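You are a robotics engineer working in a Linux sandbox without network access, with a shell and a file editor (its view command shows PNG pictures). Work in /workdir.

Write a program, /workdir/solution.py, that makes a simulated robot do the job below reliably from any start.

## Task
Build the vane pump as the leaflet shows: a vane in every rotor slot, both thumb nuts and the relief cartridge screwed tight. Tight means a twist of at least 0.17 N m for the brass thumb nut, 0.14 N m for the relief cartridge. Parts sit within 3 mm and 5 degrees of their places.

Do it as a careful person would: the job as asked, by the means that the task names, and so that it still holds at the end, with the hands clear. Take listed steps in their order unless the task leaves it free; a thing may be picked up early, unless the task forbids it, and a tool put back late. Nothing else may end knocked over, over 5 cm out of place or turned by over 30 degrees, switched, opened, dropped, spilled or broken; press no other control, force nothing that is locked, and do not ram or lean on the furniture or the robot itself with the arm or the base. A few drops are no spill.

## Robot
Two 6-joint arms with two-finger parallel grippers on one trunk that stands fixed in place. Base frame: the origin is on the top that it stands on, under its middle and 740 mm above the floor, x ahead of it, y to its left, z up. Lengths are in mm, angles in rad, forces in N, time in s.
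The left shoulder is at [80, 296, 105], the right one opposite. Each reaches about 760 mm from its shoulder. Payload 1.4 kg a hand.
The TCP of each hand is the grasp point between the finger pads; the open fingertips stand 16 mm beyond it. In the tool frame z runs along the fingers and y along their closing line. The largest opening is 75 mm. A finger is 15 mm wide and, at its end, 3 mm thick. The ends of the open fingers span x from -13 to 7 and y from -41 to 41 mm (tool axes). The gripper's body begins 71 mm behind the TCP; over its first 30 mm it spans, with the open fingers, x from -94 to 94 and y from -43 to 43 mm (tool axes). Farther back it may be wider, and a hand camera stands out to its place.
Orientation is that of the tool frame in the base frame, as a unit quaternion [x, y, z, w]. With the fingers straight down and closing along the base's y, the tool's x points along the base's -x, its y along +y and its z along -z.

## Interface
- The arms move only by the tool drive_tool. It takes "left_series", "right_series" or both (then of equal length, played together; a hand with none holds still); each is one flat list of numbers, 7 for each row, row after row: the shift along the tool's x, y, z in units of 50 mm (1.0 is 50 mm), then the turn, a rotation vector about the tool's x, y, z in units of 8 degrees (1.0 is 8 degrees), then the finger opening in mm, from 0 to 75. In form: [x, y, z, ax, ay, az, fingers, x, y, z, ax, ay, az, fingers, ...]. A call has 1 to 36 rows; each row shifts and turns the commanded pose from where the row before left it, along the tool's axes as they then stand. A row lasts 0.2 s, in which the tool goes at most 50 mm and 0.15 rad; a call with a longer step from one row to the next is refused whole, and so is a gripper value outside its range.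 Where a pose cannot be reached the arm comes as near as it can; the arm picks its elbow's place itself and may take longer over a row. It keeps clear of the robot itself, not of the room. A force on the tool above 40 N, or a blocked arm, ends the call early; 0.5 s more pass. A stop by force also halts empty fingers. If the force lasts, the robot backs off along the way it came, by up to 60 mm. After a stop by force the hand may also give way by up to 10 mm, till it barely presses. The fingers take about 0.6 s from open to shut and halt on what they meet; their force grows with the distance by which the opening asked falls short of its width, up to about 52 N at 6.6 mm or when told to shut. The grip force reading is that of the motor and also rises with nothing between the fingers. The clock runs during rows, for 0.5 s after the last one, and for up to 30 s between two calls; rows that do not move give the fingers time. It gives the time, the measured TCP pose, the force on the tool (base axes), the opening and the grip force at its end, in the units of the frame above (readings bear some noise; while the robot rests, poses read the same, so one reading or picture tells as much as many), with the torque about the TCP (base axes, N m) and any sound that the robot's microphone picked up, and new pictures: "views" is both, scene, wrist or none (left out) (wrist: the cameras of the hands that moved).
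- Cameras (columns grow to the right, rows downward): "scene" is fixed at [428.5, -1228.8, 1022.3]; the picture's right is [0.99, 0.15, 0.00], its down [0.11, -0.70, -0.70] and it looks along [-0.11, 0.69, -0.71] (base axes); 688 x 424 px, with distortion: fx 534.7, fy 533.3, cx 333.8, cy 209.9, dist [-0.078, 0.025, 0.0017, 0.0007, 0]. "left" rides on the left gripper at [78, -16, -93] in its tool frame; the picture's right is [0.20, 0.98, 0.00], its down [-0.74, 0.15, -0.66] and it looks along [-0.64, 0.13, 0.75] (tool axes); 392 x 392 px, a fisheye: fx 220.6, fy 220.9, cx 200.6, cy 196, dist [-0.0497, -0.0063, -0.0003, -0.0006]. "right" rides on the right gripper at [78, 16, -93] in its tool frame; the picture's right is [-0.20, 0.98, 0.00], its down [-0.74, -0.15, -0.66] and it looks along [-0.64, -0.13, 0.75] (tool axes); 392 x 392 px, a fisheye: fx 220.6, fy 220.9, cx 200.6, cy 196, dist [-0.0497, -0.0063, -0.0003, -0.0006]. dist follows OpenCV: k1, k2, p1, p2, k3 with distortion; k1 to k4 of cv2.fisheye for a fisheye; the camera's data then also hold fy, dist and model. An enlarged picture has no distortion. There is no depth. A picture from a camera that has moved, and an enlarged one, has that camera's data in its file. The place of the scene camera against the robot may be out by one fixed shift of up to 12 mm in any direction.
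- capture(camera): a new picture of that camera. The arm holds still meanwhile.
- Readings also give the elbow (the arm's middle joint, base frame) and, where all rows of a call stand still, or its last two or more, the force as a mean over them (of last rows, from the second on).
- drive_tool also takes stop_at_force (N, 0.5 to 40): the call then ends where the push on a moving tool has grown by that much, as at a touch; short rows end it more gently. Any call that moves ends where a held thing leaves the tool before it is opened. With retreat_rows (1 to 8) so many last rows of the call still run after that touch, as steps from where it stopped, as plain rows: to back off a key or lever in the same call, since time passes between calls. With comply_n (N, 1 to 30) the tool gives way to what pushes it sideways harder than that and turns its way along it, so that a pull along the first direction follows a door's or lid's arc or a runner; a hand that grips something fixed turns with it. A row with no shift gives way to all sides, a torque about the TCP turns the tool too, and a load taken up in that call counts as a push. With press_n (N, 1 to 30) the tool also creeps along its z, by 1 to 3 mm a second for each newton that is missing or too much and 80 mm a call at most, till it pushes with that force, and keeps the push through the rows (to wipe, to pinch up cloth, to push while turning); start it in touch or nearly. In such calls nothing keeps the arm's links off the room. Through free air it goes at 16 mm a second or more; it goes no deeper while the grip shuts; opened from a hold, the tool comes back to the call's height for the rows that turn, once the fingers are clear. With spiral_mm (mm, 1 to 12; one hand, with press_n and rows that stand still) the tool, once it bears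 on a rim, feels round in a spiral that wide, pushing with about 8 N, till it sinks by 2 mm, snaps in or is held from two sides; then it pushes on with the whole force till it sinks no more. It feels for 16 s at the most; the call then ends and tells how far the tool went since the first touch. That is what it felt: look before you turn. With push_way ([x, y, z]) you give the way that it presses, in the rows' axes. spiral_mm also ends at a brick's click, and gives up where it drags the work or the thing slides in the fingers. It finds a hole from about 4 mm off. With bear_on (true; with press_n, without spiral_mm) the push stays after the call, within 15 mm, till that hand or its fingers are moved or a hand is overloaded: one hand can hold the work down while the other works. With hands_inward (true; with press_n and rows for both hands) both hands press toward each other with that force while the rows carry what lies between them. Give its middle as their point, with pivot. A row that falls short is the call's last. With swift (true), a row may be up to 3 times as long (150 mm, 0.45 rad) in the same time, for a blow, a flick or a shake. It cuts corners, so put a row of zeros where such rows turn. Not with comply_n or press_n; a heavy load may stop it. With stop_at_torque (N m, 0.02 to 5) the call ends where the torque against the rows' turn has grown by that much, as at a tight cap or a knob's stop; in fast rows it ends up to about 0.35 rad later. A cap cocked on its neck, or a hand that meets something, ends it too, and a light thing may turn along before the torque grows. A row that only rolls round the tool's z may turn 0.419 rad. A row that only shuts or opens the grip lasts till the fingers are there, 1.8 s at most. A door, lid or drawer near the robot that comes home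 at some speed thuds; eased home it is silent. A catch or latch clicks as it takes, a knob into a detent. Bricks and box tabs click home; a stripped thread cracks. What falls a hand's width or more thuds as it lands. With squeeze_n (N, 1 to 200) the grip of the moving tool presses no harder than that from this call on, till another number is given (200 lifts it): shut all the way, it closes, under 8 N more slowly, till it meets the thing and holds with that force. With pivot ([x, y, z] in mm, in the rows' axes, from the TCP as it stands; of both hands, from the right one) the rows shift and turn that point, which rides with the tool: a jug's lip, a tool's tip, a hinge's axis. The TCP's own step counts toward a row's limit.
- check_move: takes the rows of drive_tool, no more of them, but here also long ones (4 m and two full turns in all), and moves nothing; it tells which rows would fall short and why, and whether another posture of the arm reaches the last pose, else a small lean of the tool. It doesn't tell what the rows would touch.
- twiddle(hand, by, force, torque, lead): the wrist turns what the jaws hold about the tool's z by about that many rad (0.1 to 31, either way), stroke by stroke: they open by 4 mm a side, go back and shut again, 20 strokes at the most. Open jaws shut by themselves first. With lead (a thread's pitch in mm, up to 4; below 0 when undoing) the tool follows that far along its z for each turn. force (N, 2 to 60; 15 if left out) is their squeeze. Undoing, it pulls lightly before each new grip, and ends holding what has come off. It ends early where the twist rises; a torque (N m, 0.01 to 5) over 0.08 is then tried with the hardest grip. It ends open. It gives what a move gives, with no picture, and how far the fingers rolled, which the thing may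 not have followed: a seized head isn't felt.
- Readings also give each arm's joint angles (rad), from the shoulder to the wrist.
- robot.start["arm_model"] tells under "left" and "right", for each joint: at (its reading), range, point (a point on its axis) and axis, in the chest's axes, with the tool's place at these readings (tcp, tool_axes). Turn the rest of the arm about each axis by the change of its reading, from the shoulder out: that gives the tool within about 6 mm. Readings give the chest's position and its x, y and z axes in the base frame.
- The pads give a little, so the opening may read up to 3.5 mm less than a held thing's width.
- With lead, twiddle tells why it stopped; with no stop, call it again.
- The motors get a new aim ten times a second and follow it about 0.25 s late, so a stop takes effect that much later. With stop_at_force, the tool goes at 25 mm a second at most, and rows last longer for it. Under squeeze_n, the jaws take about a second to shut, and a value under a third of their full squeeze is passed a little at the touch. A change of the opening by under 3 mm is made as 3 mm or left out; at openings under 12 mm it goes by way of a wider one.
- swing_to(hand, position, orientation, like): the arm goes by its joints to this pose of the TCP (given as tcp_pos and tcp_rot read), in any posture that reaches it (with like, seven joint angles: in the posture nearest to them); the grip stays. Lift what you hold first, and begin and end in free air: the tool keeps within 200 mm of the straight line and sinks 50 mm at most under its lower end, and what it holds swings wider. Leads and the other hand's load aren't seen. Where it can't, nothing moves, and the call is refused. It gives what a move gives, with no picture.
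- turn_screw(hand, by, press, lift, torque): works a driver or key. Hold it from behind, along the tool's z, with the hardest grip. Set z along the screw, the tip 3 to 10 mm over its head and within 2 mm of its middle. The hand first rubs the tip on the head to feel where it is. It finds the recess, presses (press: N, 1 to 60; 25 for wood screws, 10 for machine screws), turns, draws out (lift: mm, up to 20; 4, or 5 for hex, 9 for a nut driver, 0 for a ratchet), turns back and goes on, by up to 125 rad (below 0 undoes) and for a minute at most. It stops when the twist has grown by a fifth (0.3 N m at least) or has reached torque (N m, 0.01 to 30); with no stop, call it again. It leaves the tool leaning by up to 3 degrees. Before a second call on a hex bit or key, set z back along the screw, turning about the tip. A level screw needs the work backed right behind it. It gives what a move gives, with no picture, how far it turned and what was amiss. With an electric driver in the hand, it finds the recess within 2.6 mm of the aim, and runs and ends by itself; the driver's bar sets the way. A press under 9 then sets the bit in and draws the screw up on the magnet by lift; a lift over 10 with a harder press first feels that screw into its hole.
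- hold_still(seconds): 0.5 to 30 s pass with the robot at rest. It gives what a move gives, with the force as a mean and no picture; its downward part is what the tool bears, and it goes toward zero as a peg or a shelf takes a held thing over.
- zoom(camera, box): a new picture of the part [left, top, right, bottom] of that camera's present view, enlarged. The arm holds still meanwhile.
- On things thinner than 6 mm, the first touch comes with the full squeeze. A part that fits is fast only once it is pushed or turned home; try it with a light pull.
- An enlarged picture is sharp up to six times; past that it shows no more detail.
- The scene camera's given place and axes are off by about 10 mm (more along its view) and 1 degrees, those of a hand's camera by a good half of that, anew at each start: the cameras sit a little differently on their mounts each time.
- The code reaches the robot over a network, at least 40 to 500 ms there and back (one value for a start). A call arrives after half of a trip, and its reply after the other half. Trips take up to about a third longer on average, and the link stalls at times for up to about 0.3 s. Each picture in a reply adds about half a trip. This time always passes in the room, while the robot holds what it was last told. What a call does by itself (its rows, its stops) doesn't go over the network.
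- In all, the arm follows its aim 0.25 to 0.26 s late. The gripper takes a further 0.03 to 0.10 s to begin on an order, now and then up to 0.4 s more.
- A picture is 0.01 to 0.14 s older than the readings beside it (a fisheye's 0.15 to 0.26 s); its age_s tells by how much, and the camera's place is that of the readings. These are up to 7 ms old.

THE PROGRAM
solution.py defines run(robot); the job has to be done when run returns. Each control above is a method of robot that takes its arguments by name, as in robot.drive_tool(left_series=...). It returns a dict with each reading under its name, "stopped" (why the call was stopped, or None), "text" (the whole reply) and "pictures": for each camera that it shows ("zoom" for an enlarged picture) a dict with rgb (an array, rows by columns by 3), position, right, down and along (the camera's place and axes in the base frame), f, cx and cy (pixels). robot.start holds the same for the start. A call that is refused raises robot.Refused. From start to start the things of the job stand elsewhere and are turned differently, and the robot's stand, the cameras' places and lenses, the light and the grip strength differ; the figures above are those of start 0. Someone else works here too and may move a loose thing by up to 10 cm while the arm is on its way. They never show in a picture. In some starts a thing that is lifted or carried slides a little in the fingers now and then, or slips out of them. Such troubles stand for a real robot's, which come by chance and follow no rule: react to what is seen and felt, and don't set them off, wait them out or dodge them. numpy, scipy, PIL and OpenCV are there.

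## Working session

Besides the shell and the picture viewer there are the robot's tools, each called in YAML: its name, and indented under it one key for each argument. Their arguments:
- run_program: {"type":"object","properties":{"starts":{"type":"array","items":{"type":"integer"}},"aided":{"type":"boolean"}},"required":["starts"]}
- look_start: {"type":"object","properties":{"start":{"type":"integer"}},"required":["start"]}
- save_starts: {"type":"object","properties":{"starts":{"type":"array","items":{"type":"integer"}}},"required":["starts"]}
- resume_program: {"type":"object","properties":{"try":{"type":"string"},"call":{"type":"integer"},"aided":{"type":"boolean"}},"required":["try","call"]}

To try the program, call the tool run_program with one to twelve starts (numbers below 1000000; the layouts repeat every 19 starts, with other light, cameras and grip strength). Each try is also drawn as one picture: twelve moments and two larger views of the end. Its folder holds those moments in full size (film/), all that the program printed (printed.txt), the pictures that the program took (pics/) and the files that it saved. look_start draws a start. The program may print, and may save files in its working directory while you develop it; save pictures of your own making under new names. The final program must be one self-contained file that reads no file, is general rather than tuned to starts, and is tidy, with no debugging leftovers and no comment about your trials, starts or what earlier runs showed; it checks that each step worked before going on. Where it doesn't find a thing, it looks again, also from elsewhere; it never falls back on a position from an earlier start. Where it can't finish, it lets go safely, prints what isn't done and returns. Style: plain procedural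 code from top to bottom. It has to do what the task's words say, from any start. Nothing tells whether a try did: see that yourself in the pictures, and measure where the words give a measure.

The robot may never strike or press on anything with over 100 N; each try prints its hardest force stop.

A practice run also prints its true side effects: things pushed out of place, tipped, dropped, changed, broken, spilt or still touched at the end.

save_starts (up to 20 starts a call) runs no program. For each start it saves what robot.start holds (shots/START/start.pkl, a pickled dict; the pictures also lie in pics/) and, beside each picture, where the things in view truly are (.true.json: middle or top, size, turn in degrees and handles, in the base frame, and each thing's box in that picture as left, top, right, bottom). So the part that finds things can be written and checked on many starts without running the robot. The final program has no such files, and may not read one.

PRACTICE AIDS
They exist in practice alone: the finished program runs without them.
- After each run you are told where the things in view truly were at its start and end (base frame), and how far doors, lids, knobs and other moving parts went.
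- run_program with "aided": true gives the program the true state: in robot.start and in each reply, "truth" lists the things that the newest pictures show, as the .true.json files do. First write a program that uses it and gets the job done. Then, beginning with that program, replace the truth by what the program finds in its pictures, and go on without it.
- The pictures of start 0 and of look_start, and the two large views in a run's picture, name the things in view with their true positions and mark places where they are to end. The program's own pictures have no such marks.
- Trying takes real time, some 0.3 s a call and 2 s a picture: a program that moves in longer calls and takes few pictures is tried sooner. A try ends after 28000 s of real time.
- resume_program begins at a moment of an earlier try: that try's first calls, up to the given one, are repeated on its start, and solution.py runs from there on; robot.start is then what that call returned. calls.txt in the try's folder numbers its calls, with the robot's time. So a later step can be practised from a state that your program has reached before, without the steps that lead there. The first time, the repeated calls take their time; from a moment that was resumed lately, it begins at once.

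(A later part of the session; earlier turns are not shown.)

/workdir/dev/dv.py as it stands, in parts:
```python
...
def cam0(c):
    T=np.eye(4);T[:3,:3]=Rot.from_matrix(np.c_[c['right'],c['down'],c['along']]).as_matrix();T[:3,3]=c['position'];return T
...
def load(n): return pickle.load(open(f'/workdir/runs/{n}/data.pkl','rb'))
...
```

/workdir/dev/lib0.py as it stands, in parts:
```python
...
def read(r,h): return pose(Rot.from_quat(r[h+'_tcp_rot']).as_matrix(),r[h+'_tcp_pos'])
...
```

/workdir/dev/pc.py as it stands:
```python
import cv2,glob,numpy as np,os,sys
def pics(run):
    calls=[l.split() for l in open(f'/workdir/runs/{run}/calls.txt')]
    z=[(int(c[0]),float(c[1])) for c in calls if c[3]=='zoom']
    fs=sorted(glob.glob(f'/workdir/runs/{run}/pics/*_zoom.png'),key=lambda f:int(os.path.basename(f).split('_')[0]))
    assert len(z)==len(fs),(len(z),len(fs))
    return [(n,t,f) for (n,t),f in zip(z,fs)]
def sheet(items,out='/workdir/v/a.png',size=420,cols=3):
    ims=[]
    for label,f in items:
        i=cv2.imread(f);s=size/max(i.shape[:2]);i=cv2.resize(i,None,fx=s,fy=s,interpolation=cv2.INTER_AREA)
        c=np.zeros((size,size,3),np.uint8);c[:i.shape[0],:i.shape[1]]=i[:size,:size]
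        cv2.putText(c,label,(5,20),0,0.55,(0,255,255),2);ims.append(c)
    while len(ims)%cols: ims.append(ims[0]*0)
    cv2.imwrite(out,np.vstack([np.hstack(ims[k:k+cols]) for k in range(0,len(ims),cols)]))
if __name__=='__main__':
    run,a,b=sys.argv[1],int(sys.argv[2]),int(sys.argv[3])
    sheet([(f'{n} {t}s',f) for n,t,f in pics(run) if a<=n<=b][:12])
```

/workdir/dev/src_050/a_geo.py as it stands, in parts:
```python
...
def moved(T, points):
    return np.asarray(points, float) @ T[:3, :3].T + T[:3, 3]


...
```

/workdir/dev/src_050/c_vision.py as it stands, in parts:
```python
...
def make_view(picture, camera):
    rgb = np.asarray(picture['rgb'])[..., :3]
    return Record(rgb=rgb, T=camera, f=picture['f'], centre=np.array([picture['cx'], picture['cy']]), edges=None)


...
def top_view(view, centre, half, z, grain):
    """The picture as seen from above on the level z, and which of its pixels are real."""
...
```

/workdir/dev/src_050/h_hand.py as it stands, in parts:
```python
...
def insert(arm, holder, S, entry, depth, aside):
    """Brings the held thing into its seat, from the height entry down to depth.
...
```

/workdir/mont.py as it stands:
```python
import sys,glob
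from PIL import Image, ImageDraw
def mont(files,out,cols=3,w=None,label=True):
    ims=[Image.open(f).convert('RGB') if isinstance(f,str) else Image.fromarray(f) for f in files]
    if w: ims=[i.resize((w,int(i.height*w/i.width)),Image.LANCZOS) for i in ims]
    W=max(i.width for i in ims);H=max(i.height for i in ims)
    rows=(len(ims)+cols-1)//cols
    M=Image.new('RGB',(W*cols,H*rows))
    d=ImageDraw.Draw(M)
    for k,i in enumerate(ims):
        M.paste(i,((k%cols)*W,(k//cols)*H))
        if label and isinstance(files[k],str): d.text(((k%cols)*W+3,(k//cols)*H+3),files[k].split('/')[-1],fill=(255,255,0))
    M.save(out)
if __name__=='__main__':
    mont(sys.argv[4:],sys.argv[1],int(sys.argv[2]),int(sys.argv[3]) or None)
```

```bash
cd /workdir; for r in runs/050_start*; do echo $r $(stat -c %y $r/pics | cut -c12-19); done; awk '{printf "%s:%s:%s ", $1,$2,substr($4,1,2)} END{print ""}' runs/050_start200/calls.txt | cut -d' ' -f60-200; sed -n 1,178p src/g_find.py
```

```text
runs/050_start196 04:09:01
runs/050_start199 04:52:07
runs/050_start200 04:02:42
runs/050_start201 05:01:53
runs/050_start203 04:52:34
runs/050_start205 04:56:33
runs/050_start206 04:53:40
runs/050_start207 04:45:09
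runs/050_start209 04:48:51
runs/050_start211 04:47:45
runs/050_start212 04:56:24
runs/050_start217 04:54:40
60:117.5:ho 61:119.2:dr 62:120.1:sw 63:121.2:ho 64:122.5:dr 65:123.4:sw 66:124.6:ho 67:125.9:dr 68:126.8:sw 69:128.0:ho 70:129.6:dr 71:130.5:sw 72:131.7:ho 73:132.5:sw 74:133.7:ho 75:135.6:dr 76:137.0:ch 77:137.2:ch 78:137.4:ch 79:137.6:ch 80:138.4:sw 81:139.6:ho 82:141.5:dr 83:142.4:sw 84:143.5:ho 85:144.8:dr 86:145.7:sw 87:146.9:ho 88:148.2:dr 89:149.1:sw 90:150.2:ho 91:152.1:dr 92:153.0:sw 93:154.2:ho 94:155.0:sw 95:156.2:ho 96:157.4:ch 97:157.6:ch 98:157.8:ch 99:157.9:ch 100:158.1:ch 101:158.3:ch 102:158.5:ch 103:158.7:ch 104:158.8:ch 105:159.0:ch 106:159.2:ch 107:159.4:ch 108:160.2:sw 109:161.4:ho 110:163.3:dr 111:164.2:sw 112:165.4:ho 113:166.7:dr 114:167.6:sw 115:168.7:ho 116:170.0:dr 117:170.9:sw 118:172.1:ho 119:174.0:dr 120:174.8:sw 121:176.0:ho 122:176.9:sw 123:178.0:ho 124:179.2:ch 125:179.4:ch 126:179.6:ch 127:179.7:ch 128:179.9:ch 129:180.1:ch 130:180.3:ch 131:180.4:ch 132:180.6:ch 133:180.8:ch 134:181.0:ch 135:181.1:ch 136:181.3:ch 137:181.5:ch 138:181.7:ch 139:181.8:ch 140:182.1:ch 141:182.9:sw 142:184.1:ho 143:186.0:dr 144:186.9:sw 145:188.0:ho 146:189.3:dr 147:190.2:sw 148:191.3:ho 149:192.7:dr 150:193.6:sw 151:194.7:ho 152:196.6:dr 153:197.5:sw 154:198.6:ho 155:199.5:sw 156:200.7:ho 157:201.8:ch 158:202.0:ch 159:202.2:ch 160:202.3:ch 161:202.5:ch 162:202.7:ch 163:202.9:ch 164:203.0:ch 165:203.2:ch 166:203.4:ch 167:203.6:ch 168:203.8:ch 169:204.0:ch 170:204.2:ch 171:204.3:ch 172:204.5:ch 173:204.7:ch 174:204.9:ch 175:205.1:ch 176:205.3:ch 177:205.5:ch 178:205.7:ch 179:206.6:sw 180:207.8:ho 181:209.7:dr 182:210.6:sw 183:211.7:ho 184:213.0:dr 185:213.9:sw 186:215.1:ho 187:216.4:dr 188:217.2:sw 189:218.4:ho 190:220.3:dr 191:221.2:sw 192:222.3:ho 193:223.2:sw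 194:224.4:ho 195:225.6:ch 196:225.8:ch 197:225.9:ch 198:226.1:ch 199:226.3:ch 200:226.5:ch


# ---------------------------------------------------------------- finding things

def blobs(mask, least):
    """The area and middle of each patch of the mask, largest first."""
    _, _, stats, middles = cv2.connectedComponentsWithStats(mask.astype(np.uint8))
    return [(stats[k, 4], middles[k]) for k in np.argsort(-stats[:, 4]) if k and stats[k, 4] > least]


def pumps_in(view, screens):
    """Fits the pump to each blue patch that lies before the robot."""
    centre, grain = np.array([350., 0.]), 4.
    rgb, real = top_view(view, centre, 400, 30, grain)
    r, g, b = np.moveaxis(rgb.astype(float), 2, 0)
    blue = cv2.morphologyEx((real & (b > 1.6 * r + 6) & (b > g)).astype(np.uint8), cv2.MORPH_CLOSE, np.ones((3, 3)))
    places = [centre + middle * grain - 400 for area, middle in blobs(blue, 60) if area < 2500]
    return [best_fit([(view, PUMP.shape, screens)],
                     [T for _, T in search(view, PUMP.shape, shift(*p), 60, np.arange(48) * 7.5 * DEG, 2.5, screens)],
                     (20, 20, 15, 0.04, 0.04, 0.1), (5, 3, 2, 1.3, 0.9)) for p in places[:4]]


def leaflet_in(view, screens, T, radius):
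    starts = [U for x in (-radius, radius) for _, U in
              search(view, LEAFLET.shape, T @ shift(x / 2), radius, np.arange(-7, 8) * 3 * DEG, 4., screens)]
    return best_fit([(view, LEAFLET.shape, screens)], starts, (20, 20, 10, 0.02, 0.02, 0.1), (6, 4, 3, 2, 1.5))


def wide_view(arm):
    camera = hand_pose(arm) @ arm.mount
    return look(arm, moved(camera, np.c_[rectangle(190, 190), np.full(4, 100)]))


def scene_view(points):
    return enlarge('scene', world.scene, camera_pose(world.scene), points)


def find_pump_and_leaflet():
    """Looks over the bench with all three cameras, with the arms drawn in."""
    for ahead in (0, 250, -250):
        sights = []
        for arm in world.arms:
            travel(arm, tucked(bearing_of(arm, (380, ahead))))
        for arm in world.arms:
            sights.append((wide_view(arm), screens_for(arm)))
        sights.append((scene_view(box_points(shift(450, ahead, 130), (500, 700, 260))), []))
        pumps = [found for view, screens in sights for found in pumps_in(view, screens) if found.length > 250]
        pump = max(pumps, key=lambda found: found.score, default=None)
        if pump is None or pump.score < 0.26:
            continue
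        leaflets = [leaflet_in(view, screens, levelled(pump.T) @ shift(0, 210), 80) for view, screens in sights]
        note('first', sights, pumps, leaflets)
        leaflet = max(leaflets, key=lambda found: merit(found, 800))
        if leaflet.score > 0.2:
            world.belief[:3] = *pump.T[:2, 3], yaw_of(pump.T)
            world.pump = new_thing(PUMP, pump_pose(), 30.)
            world.leaflet = new_thing(LEAFLET, levelled(leaflet.T), 40.)
            return
    raise Trouble('the pump and its leaflet were not found')


def sight_leaflet(arm):
    leaflet = world.leaflet
    travel(arm, survey_joints(bearing_of(arm, leaflet.T[:3, 3]), True))
    view = wide_view(arm)
    found = leaflet_in(view, screens_for(arm, leaflet), leaflet.T, 40)
    note('leaflet', arm, view, found, leaflet.T)
    if found.score > 0.2:
        leaflet.T, leaflet.doubt = levelled(found.T), 10.


# What is looked for on the bench: the kind, how many there are, the least score of its fit, the area
# (mm²) of its patch, and by how much that is redder, bluer and brighter than the bench (as logarithms).
SOUGHT = [(PLATE, 1, 0.3, (1200, 7000), lambda red, blue, light: (red > 0.12) & (blue < -0.12)),
          (NUT, 2, 0.23, (130, 1400), lambda red, blue, light: (red > 0.1) & (blue < -0.17)),
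          (LYING_CARTRIDGE, 1, 0.28, (130, 2200), lambda red, blue, light: (red > 0.55) & (blue > -0.2)),
          (HOLDER, 1, 0.39, (5000, 17000), lambda red, blue, light: (red > 0.07) & (blue > -0.2)),
          (BLOCK, 1, 0.52, (1200, 5000), lambda red, blue, light: (red > 0.07) & (blue > 0.02) & (light > 0.05)),
          (RING, 1, 0.38, (1800, 11000), lambda red, blue, light: (red < 0.3) & (light < -0.5)),
          (ROTOR, 1, 0.36, (600, 4500),
           lambda red, blue, light: (red > 0.04) & (red < 0.35) & (blue > 0.02) | (light < -0.45)),
          (COVER, 1, 0.37, (1200, 7500), lambda red, blue, light: (blue - red > 0.1) & (light > -0.6))]
BENCH, CELL = 700, 3.5  # the half width of the bench as it is mapped round an arm, and the map's grain


def survey_joints(swing, far):
    return np.array([swing, -0.4, 1.4, 1.42, 0, 0]) if far else tucked(swing)


def missing(kind):
    number = next(number for sought, number, *_ in SOUGHT if sought.name == kind.name)
    return number - len(things_of(kind))


def bench_map(arm, view):
    """The places of the bench as this view shows them from above, their tints, and which of them show."""
    centre = view.T[:2, 3] + 300 * unit(view.T[:2, 2])
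    rgb, real = top_view(view, centre, BENCH, 10, CELL)
    ticks = (np.arange(len(real)) - len(real) // 2) * CELL
    places = np.dstack([*np.meshgrid(centre[0] + ticks, centre[1] + ticks), np.full(real.shape, 10.)])
    real &= (project(view, places)[..., 1] < 0.7 * len(view.rgb)) & (norm(places - view.T[:3, 3], axis=2) < 950)
    real &= np.min([norm(places - a.base, axis=2) for a in world.arms], axis=0) < 850
    tall = [placed(t.T, unmarked(t.kind.shape)) for t in world.things if t.kind in (PUMP, LEAFLET) or t.fitted]
    behind = np.zeros_like(real)
    behind[real] = hidden(view.T[:3, 3], places[real] - 6 * UP, joined(screens_for(arm)[0], *tall).solids)
    real &= cv2.dilate(behind.astype(np.uint8), np.ones((5, 5))) == 0
    filled = np.where(real[..., None], rgb, np.median(rgb[real], axis=0) if real.any() else 0).astype(np.uint8)
    bench = cv2.medianBlur(filled, 61) + 6.
    red, green, blue = np.moveaxis(np.log((filled + 6.) / bench), 2, 0)
    on_mat = bench[..., 1] ** 2 > 1.08 * bench[..., 0] * bench[..., 2]  # green, in warm and in cold light
    return places, (red - green, blue - green, green), real & on_mat


def identify(arm, name, place, thing=None):
    """Fits the thing of that name, turned any way, to an enlarged picture of the place.

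    Once it has been lost, it may also have fallen over. Returns the kind that fits best, and its fit.
    """
    kinds = [kind for kind in [row[0] for row in SOUGHT] + FALLEN * (name in world.last_seen) if kind.name == name]
    radius = 12 + kinds[0].radius / 3
    size = 2 * kinds[0].radius + radius
    view = look(arm, box_points(shift(*place), (size, size, 30 if len(kinds) == 1 else size)))
    screens, fits = screens_for(arm, thing), []
    for kind in kinds:
        grain = max(kind.radius / 50, 1.5 * norm(view.T[:3, 3] - place) / view.f)
        T, turns = shift(*place[:2], kind.rest), np.arange(0, kind.period, 2 * grain / kind.radius)
        starts = [U @ spin for _, U in search(view, kind.shape, T, radius, turns, grain, screens)
                  for spin in kind.spins]
        spread = (5, 5, 3 + arm.doubt / 3, 0.1 if kind.rolls else 0.02, 0.02, 0.1)
        fits.append((kind, best_fit([(view, kind.shape, screens)], starts, spread, (7, 5, 3, 2, 1.3, 0.9, 0.7))))
        note('? ' + kind.name, arm, view, fits[-1][1], T)
    return max(fits, key=lambda pair: merit(pair[1], 150))


def spot_things(arm):
    """Looks for the missing things from where the arm is."""
    wide = wide_view(arm)
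    note('wide', arm, wide, Record(T=np.eye(4), score=0, length=0), np.eye(4))
    places, tints, real = bench_map(arm, wide)
    for kind, _, score, (least, most), has_tint in SOUGHT:
        mask = cv2.morphologyEx((has_tint(*tints) & real).astype(np.uint8), cv2.MORPH_CLOSE, np.ones((3, 3)))
        mask = cv2.morphologyEx(mask, cv2.MORPH_OPEN, np.ones((2, 2)))
        for area, middle in blobs(mask, least / CELL ** 2):
            place = places[round(middle[1]), round(middle[0])]
            taken = any(norm(t.T[:2, 3] - place[:2]) < 0.5 * t.kind.radius + 12 + 25 * (t.kind.name == kind.name)
                        for t in (things_of(kind) if kind.name in world.last_seen else world.things[2:]))
            if area * CELL ** 2 > most or taken or not missing(kind):
                continue
            lies_as, found = identify(arm, kind.name, place)
            if found.score > score and found.length > 150:
                new_thing(lies_as, levelled(found.T, lies_as.rest), 2 + arm.doubt + norm(wide.T[:3, 3] - place) / 50)


def survey(arm, kinds):
    """Looks all round till none of these kinds is missing."""
    for far, swing in product((False, True), (0.3, -0.5, -1.3, -2., 1.1)):
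        q = survey_joints(arm.side * swing, far)
        if any(map(missing, kinds)) and gaps(arm, q, room_for(arm)).min() > MARGIN and route(arm, q) is not None:
            travel(arm, q)
            spot_things(arm)


def count_vanes(arm, holder):
    """Notes the vanes that stand in their holder or in the rotor. It looks from more sides while some are missing."""
    in_rotor = holder.kind is ROTOR
    for rolls in ((0, 0.8, -0.8), (1.6, 0.8), (-1.6, -0.8)):
        if (len(things_of(VANE)) < 8 and go_to_view(arm, holder.T[:3, 3], 230, rolls)
                and sight_thing(arm, holder, 20, 0.1)):
            view = look(arm, points_of(holder, 20))
            for S in IN_SLOT if in_rotor else IN_POCKET:
                T = holder.T @ S
                known = any(vane.holder is holder and norm((S - vane.seat)[:2, 3]) < 5 for vane in things_of(VANE))
                if not known and (seen_in_slot(view, T) is not None if in_rotor else shows_in_pocket(view, T)):
                    vane = new_thing(VANE, T, 0.)
                    vane.holder, vane.seat, vane.seen_by, vane.fitted = holder, S, arm, in_rotor
                    vane.rest = None if in_rotor else S[2, 3]
```

View /workdir/runs/050_start200/film.png

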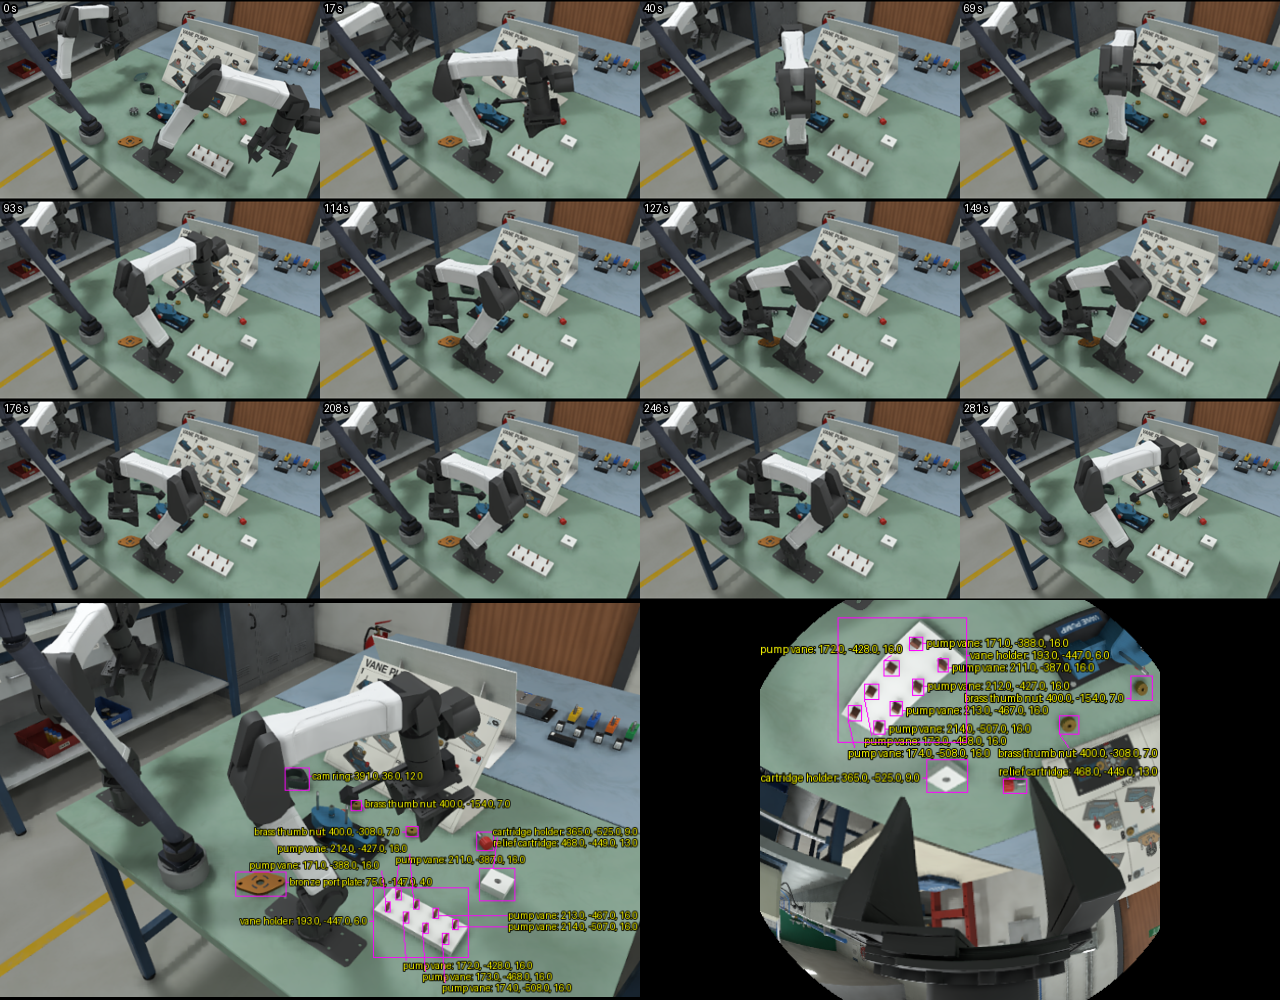

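View /workdir/runs/050_start209/film.png

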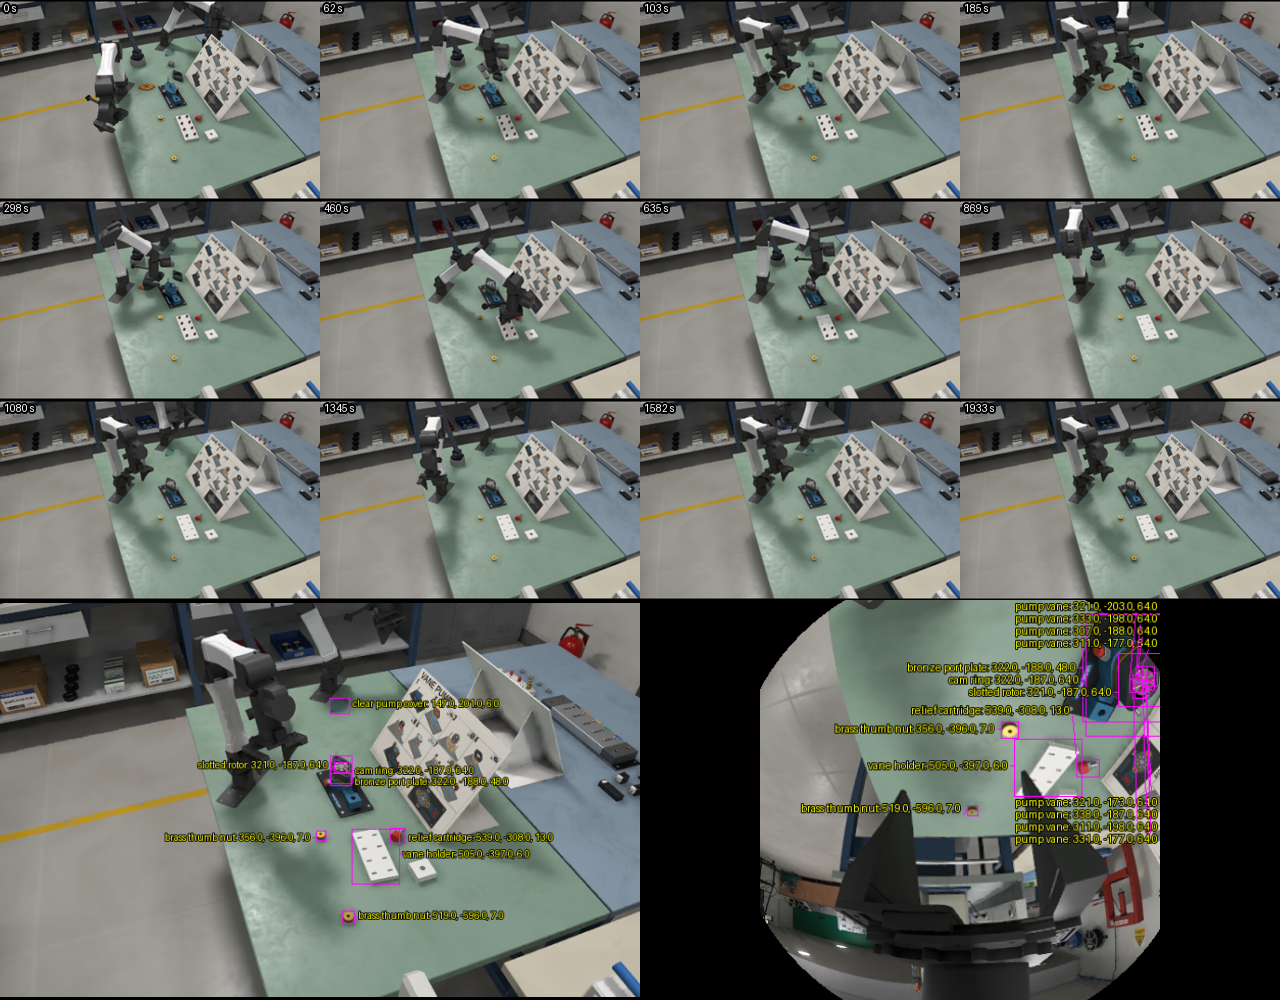

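```bash
cd /workdir; grep -h -E "plan port plate|relay port plate" runs/0[34]*_start{10,29,48,67,86,105,124,143,162,181}/log.txt 2>/dev/null | cut -c1-150
cat > /tmp/c209.py <<'E'
exec(open('/workdir/dev/dv.py').read())
sys.path.insert(0,'/workdir/dev')
import json
from pc import pics,sheet
p=np.array([147,201,10.]);items=[]
for n,t,f in pics('050_start209'):
    if not(t<300 or 800<t<1000): continue
    c=json.load(open(f[:-3]+'json'));C=cam0(c);d=moved(inv(C),p);im=cv2.imread(f)[...,::-1].copy()
    uv=np.array([c['cx'],c['cy']])+c['f']*d[:2]/max(d[2],1)
    if d[2]<0 or not(0<uv[0]<im.shape[1] and 0<uv[1]<im.shape[0]) or norm(d)>900: continue
    v=make_view(dict(c,rgb=im),C);rgb,real=top_view(v,p[:2],210,10,3.5)
    bench=np.median(rgb[real],axis=0)+6.;l=np.log((rgb+6.)/bench);br=l[...,2]-l[...,0]
    core=np.sort(br[45:76,45:76].ravel())
    print(n,t,'f',c['f'],'dist %.0f'%norm(d),'row %.2f'%(uv[1]/im.shape[0]),'bench',bench,'b-r p90,p75 %.2f %.2f'%(core[-96],core[-240]),'light %.2f'%l[60,60,1])
    items.append((f'{n}',f))
sheet(items[:12],size=320,cols=4)
E
timeout 60 python /tmp/c209.py; cp v/a.png v/b.png; timeout 100 python dev/chk2.py 050_start205,322,-117,-45,270,900
```

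```text
 247.3 plan port plate tilt 0.0 [ 1.66 -0.26  2.48  0.92  0.    0.65] [0.63 0.1  1.97 1.07 0.01 0.9 ]
 211.4 plan port plate tilt 0.0 [ 1.7  -0.28  2.44  0.97  0.    0.65] [0.68 0.09 1.94 1.11 0.01 0.9 ]
 234.7 plan port plate tilt 0.0 [ 1.7  -0.28  2.46  0.96  0.01  0.65] [0.68 0.09 1.95 1.1  0.   0.89]
 258.1 plan port plate tilt 0.0 [ 1.7  -0.28  2.46  0.96  0.01  0.65] [0.68 0.09 1.95 1.1  0.   0.89]
 282.1 plan port plate tilt 0.0 [ 1.7  -0.28  2.46  0.96  0.01  0.65] [0.68 0.09 1.95 1.1  0.   0.89]
 199.8 plan port plate tilt 0.0 [ 1.7  -0.27  2.47  0.93  0.    0.65] [0.69 0.1  1.96 1.08 0.   0.88]
18 30.9 f 206.3 dist 505 row 0.37 bench [122.  144.  125.5] b-r p90,p75 0.23 0.18 light -0.10
56 119.3 f 206.3 dist 491 row 0.48 bench [109. 128. 112.] b-r p90,p75 0.17 0.14 light -0.35
57 120.0 f 1169.4 dist 491 row 0.47 bench [109. 129. 113.] b-r p90,p75 0.15 0.13 light -0.25
70 144.6 f 206.3 dist 514 row 0.15 bench [112. 130. 113.] b-r p90,p75 0.21 0.17 light -0.36
71 145.1 f 1041.1 dist 514 row 0.45 bench [ 98. 116. 102.] b-r p90,p75 0.17 0.15 light -0.21
499 860.0 f 206.3 dist 496 row 0.48 bench [102. 118. 104.] b-r p90,p75 0.18 0.15 light -0.21
500 860.7 f 1162.9 dist 496 row 0.48 bench [ 97. 115. 101.] b-r p90,p75 0.15 0.13 light -0.10
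504 867.4 f 206.3 dist 518 row 0.50 bench [ 99. 116. 103.] b-r p90,p75 0.15 0.12 light -0.15
507 869.9 f 1027.6 dist 518 row 0.46 bench [120. 143. 125.] b-r p90,p75 0.14 0.12 light -0.30
522 899.4 f 206.3 dist 515 row 0.16 bench [124. 143. 125.] b-r p90,p75 0.21 0.17 light -0.34
523 900.0 f 1065.6 dist 515 row 0.43 bench [104. 123. 108.] b-r p90,p75 0.17 0.15 light -0.18
561 975.0 f 206.3 dist 310 row 0.49 bench [ 98. 111. 102.] b-r p90,p75 0.19 0.16 light -0.16
562 975.5 f 538.6 dist 310 row 0.63 bench [ 85. 100.  93.] b-r p90,p75 0.13 0.11 light -0.04
050_start205 291 0.43 [0.11 0.07] [ nan  nan 16.2 16.3  nan  nan  nan  nan]
050_start205 299 0.44 [ 0.19 -0.34] [ nan  nan 14.3 16.2  nan  nan 15.2  nan]
050_start205 321 0.37 [-0.43 -0.37] [ nan  nan 14.5 19.6  nan 11.4 16.1  nan]
050_start205 329 0.46 [-0.01 -0.28] [ nan  nan 15.9 16.3  nan 15.3 15.2  nan]
050_start205 364 0.39 [ 0.27 -0.39] [ nan  nan 12.3 16.1  nan 15.1 15.2 15.4]
050_start205 388 0.40 [ 0.27 -0.14] [ nan 16.3 14.4  nan  nan  nan 22.  18.5]
050_start205 398 0.54 [ 0.12 -0.26] [ nan 14.4 14.3 16.4  nan 15.3 15.2 15. ]
050_start205 426 0.53 [ 0.22 -0.15] [19.5 14.3 14.5 16.5  nan 15.2 15.1 15.1]
050_start205 463 0.52 [ 0.22 -0.15] [19.5 14.3 14.5 16.5  nan 15.2 15.2 15. ]
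050_start205 498 0.52 [ 0.19 -0.11] [19.4 14.5 14.4 16.4  nan 15.2 15.2 15. ]
050_start205 534 0.52 [ 0.2  -0.13] [19.2 14.5 14.5 16.4  nan 15.3 15.2 15. ]
050_start205 568 0.54 [ 0.18 -0.1 ] [18.2 14.4 14.5 16.4  nan 15.2 15.1 15. ]
050_start205 605 0.52 [ 0.18 -0.1 ] [17.1 14.4 14.5 16.4  nan 15.2 15.2 15. ]
050_start205 639 0.52 [ 0.18 -0.11] [17.4 14.5 14.4 16.5  nan 15.2 15.1 15.1]
050_start205 675 0.45 [-0.06 -0.05] [19.7 14.8 14.3 15.9 14.6 15.  15.2 15.2]
```

View /workdir/v/b.png

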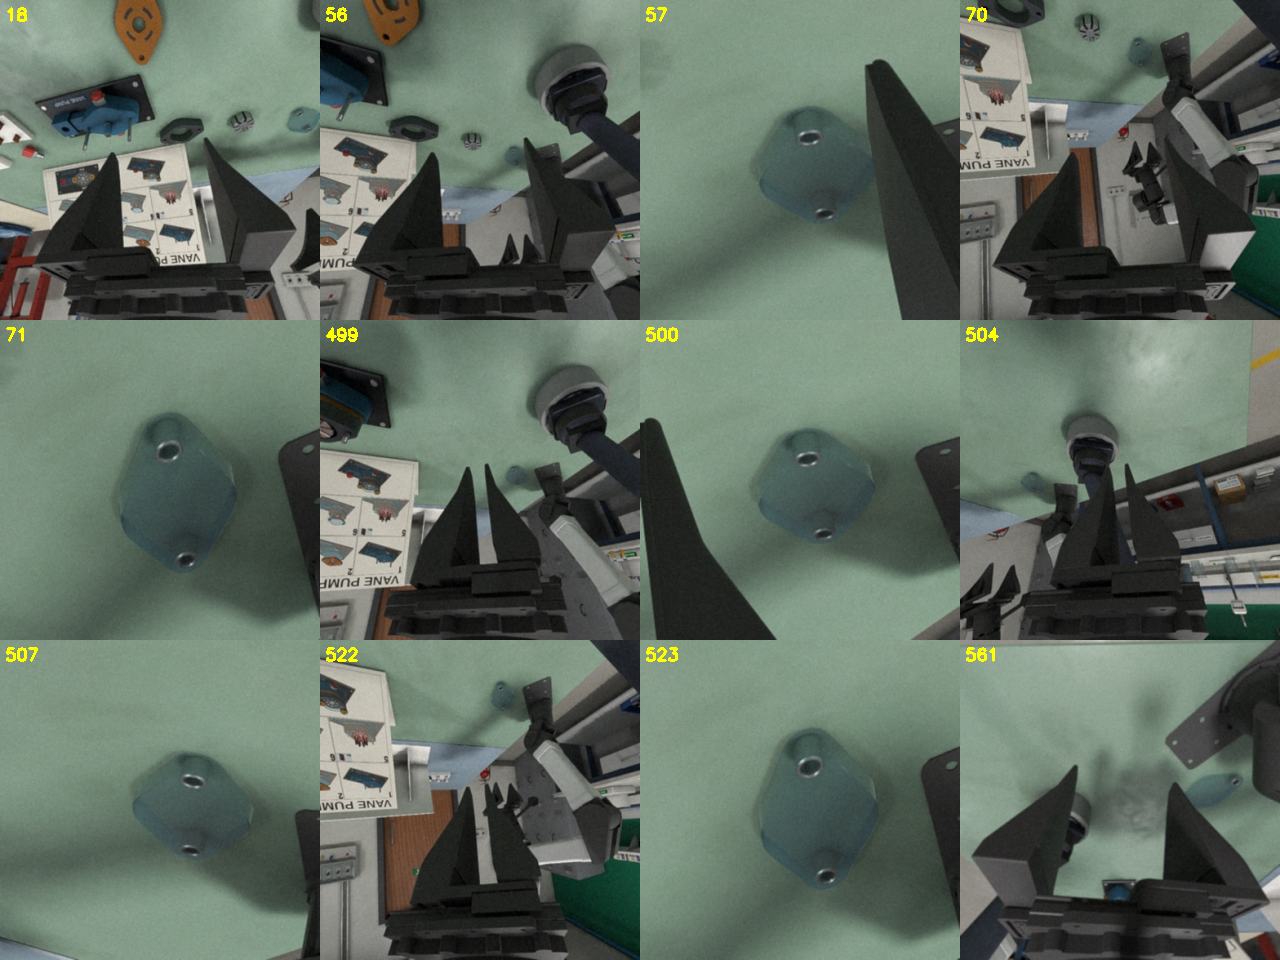

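View /workdir/v/a.png

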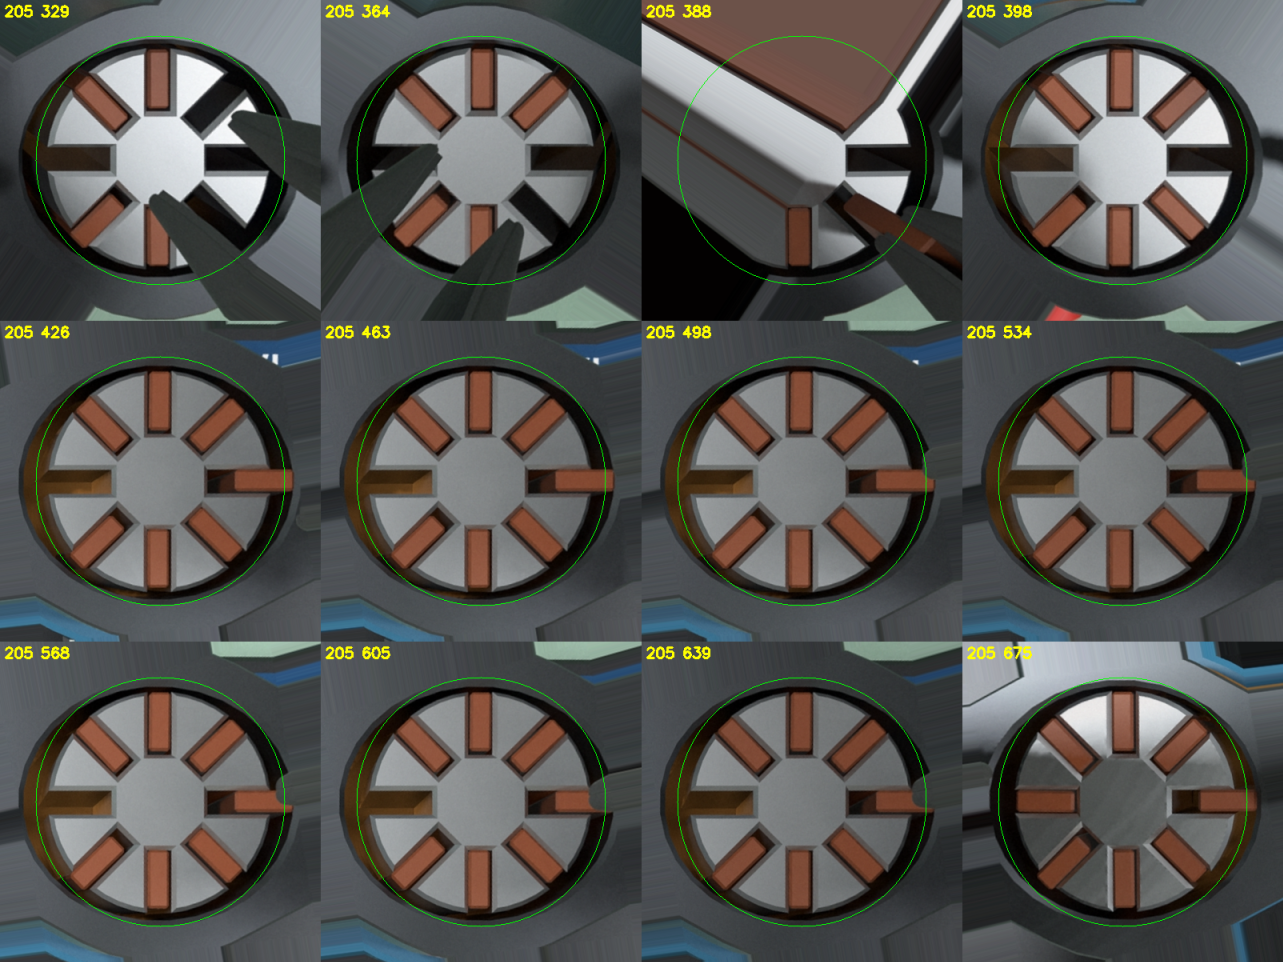

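```bash
cd /workdir; wc -l src/*.py; grep -n "SOUGHT" -A12 src/g_find.py | head -120
```

```text
   226 src/a_geo.py
   191 src/b_shapes.py
   181 src/c_vision.py
   185 src/d_arm.py
   304 src/e_plan.py
   349 src/f_look.py
   190 src/g_find.py
   289 src/h_hand.py
   352 src/i_job.py
   155 src/j_screw.py
    93 src/k_run.py
  2515 total
74:SOUGHT = [(PLATE, 1, 0.3, (1200, 7000), lambda red, blue, light: (red > 0.12) & (blue < -0.12)),
75-          (NUT, 2, 0.23, (130, 1400), lambda red, blue, light: (red > 0.1) & (blue < -0.17)),
76-          (LYING_CARTRIDGE, 1, 0.28, (130, 2200), lambda red, blue, light: (red > 0.55) & (blue > -0.2)),
77-          (HOLDER, 1, 0.39, (5000, 17000), lambda red, blue, light: (red > 0.07) & (blue > -0.2)),
78-          (BLOCK, 1, 0.52, (1200, 5000), lambda red, blue, light: (red > 0.07) & (blue > 0.02) & (light > 0.05)),
79-          (RING, 1, 0.38, (1800, 11000), lambda red, blue, light: (red < 0.3) & (light < -0.5)),
80-          (ROTOR, 1, 0.36, (600, 4500),
81-           lambda red, blue, light: (red > 0.04) & (red < 0.35) & (blue > 0.02) | (light < -0.45)),
82-          (COVER, 1, 0.37, (1200, 7500), lambda red, blue, light: (blue - red > 0.1) & (light > -0.6))]
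83-BENCH, CELL = 700, 3.5  # the half width of the bench as it is mapped round an arm, and the map's grain
84-
85-
86-def survey_joints(swing, far):
--
91:    number = next(number for sought, number, *_ in SOUGHT if sought.name == kind.name)
92-    return number - len(things_of(kind))
93-
94-
95-def bench_map(arm, view):
96-    """The places of the bench as this view shows them from above, their tints, and which of them show."""
97-    centre = view.T[:2, 3] + 300 * unit(view.T[:2, 2])
98-    rgb, real = top_view(view, centre, BENCH, 10, CELL)
99-    ticks = (np.arange(len(real)) - len(real) // 2) * CELL
100-    places = np.dstack([*np.meshgrid(centre[0] + ticks, centre[1] + ticks), np.full(real.shape, 10.)])
101-    real &= (project(view, places)[..., 1] < 0.7 * len(view.rgb)) & (norm(places - view.T[:3, 3], axis=2) < 950)
102-    real &= np.min([norm(places - a.base, axis=2) for a in world.arms], axis=0) < 850
103-    tall = [placed(t.T, unmarked(t.kind.shape)) for t in world.things if t.kind in (PUMP, LEAFLET) or t.fitted]
--
119:    kinds = [kind for kind in [row[0] for row in SOUGHT] + FALLEN * (name in world.last_seen) if kind.name == name]
120-    radius = 12 + kinds[0].radius / 3
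121-    size = 2 * kinds[0].radius + radius
122-    view = look(arm, box_points(shift(*place), (size, size, 30 if len(kinds) == 1 else size)))
123-    screens, fits = screens_for(arm, thing), []
124-    for kind in kinds:
125-        grain = max(kind.radius / 50, 1.5 * norm(view.T[:3, 3] - place) / view.f)
126-        T, turns = shift(*place[:2], kind.rest), np.arange(0, kind.period, 2 * grain / kind.radius)
127-        starts = [U @ spin for _, U in search(view, kind.shape, T, radius, turns, grain, screens)
128-                  for spin in kind.spins]
129-        spread = (5, 5, 3 + arm.doubt / 3, 0.1 if kind.rolls else 0.02, 0.02, 0.1)
130-        fits.append((kind, best_fit([(view, kind.shape, screens)], starts, spread, (7, 5, 3, 2, 1.3, 0.9, 0.7))))
131-        note('? ' + kind.name, arm, view, fits[-1][1], T)
--
140:    for kind, _, score, (least, most), has_tint in SOUGHT:
141-        mask = cv2.morphologyEx((has_tint(*tints) & real).astype(np.uint8), cv2.MORPH_CLOSE, np.ones((3, 3)))
142-        mask = cv2.morphologyEx(mask, cv2.MORPH_OPEN, np.ones((2, 2)))
143-        for area, middle in blobs(mask, least / CELL ** 2):
144-            place = places[round(middle[1]), round(middle[0])]
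145-            taken = any(norm(t.T[:2, 3] - place[:2]) < 0.5 * t.kind.radius + 12 + 25 * (t.kind.name == kind.name)
146-                        for t in (things_of(kind) if kind.name in world.last_seen else world.things[2:]))
147-            if area * CELL ** 2 > most or taken or not missing(kind):
148-                continue
149-            lies_as, found = identify(arm, kind.name, place)
150-            if found.score > score and found.length > 150:
151-                new_thing(lies_as, levelled(found.T, lies_as.rest), 2 + arm.doubt + norm(wide.T[:3, 3] - place) / 50)
152-
```

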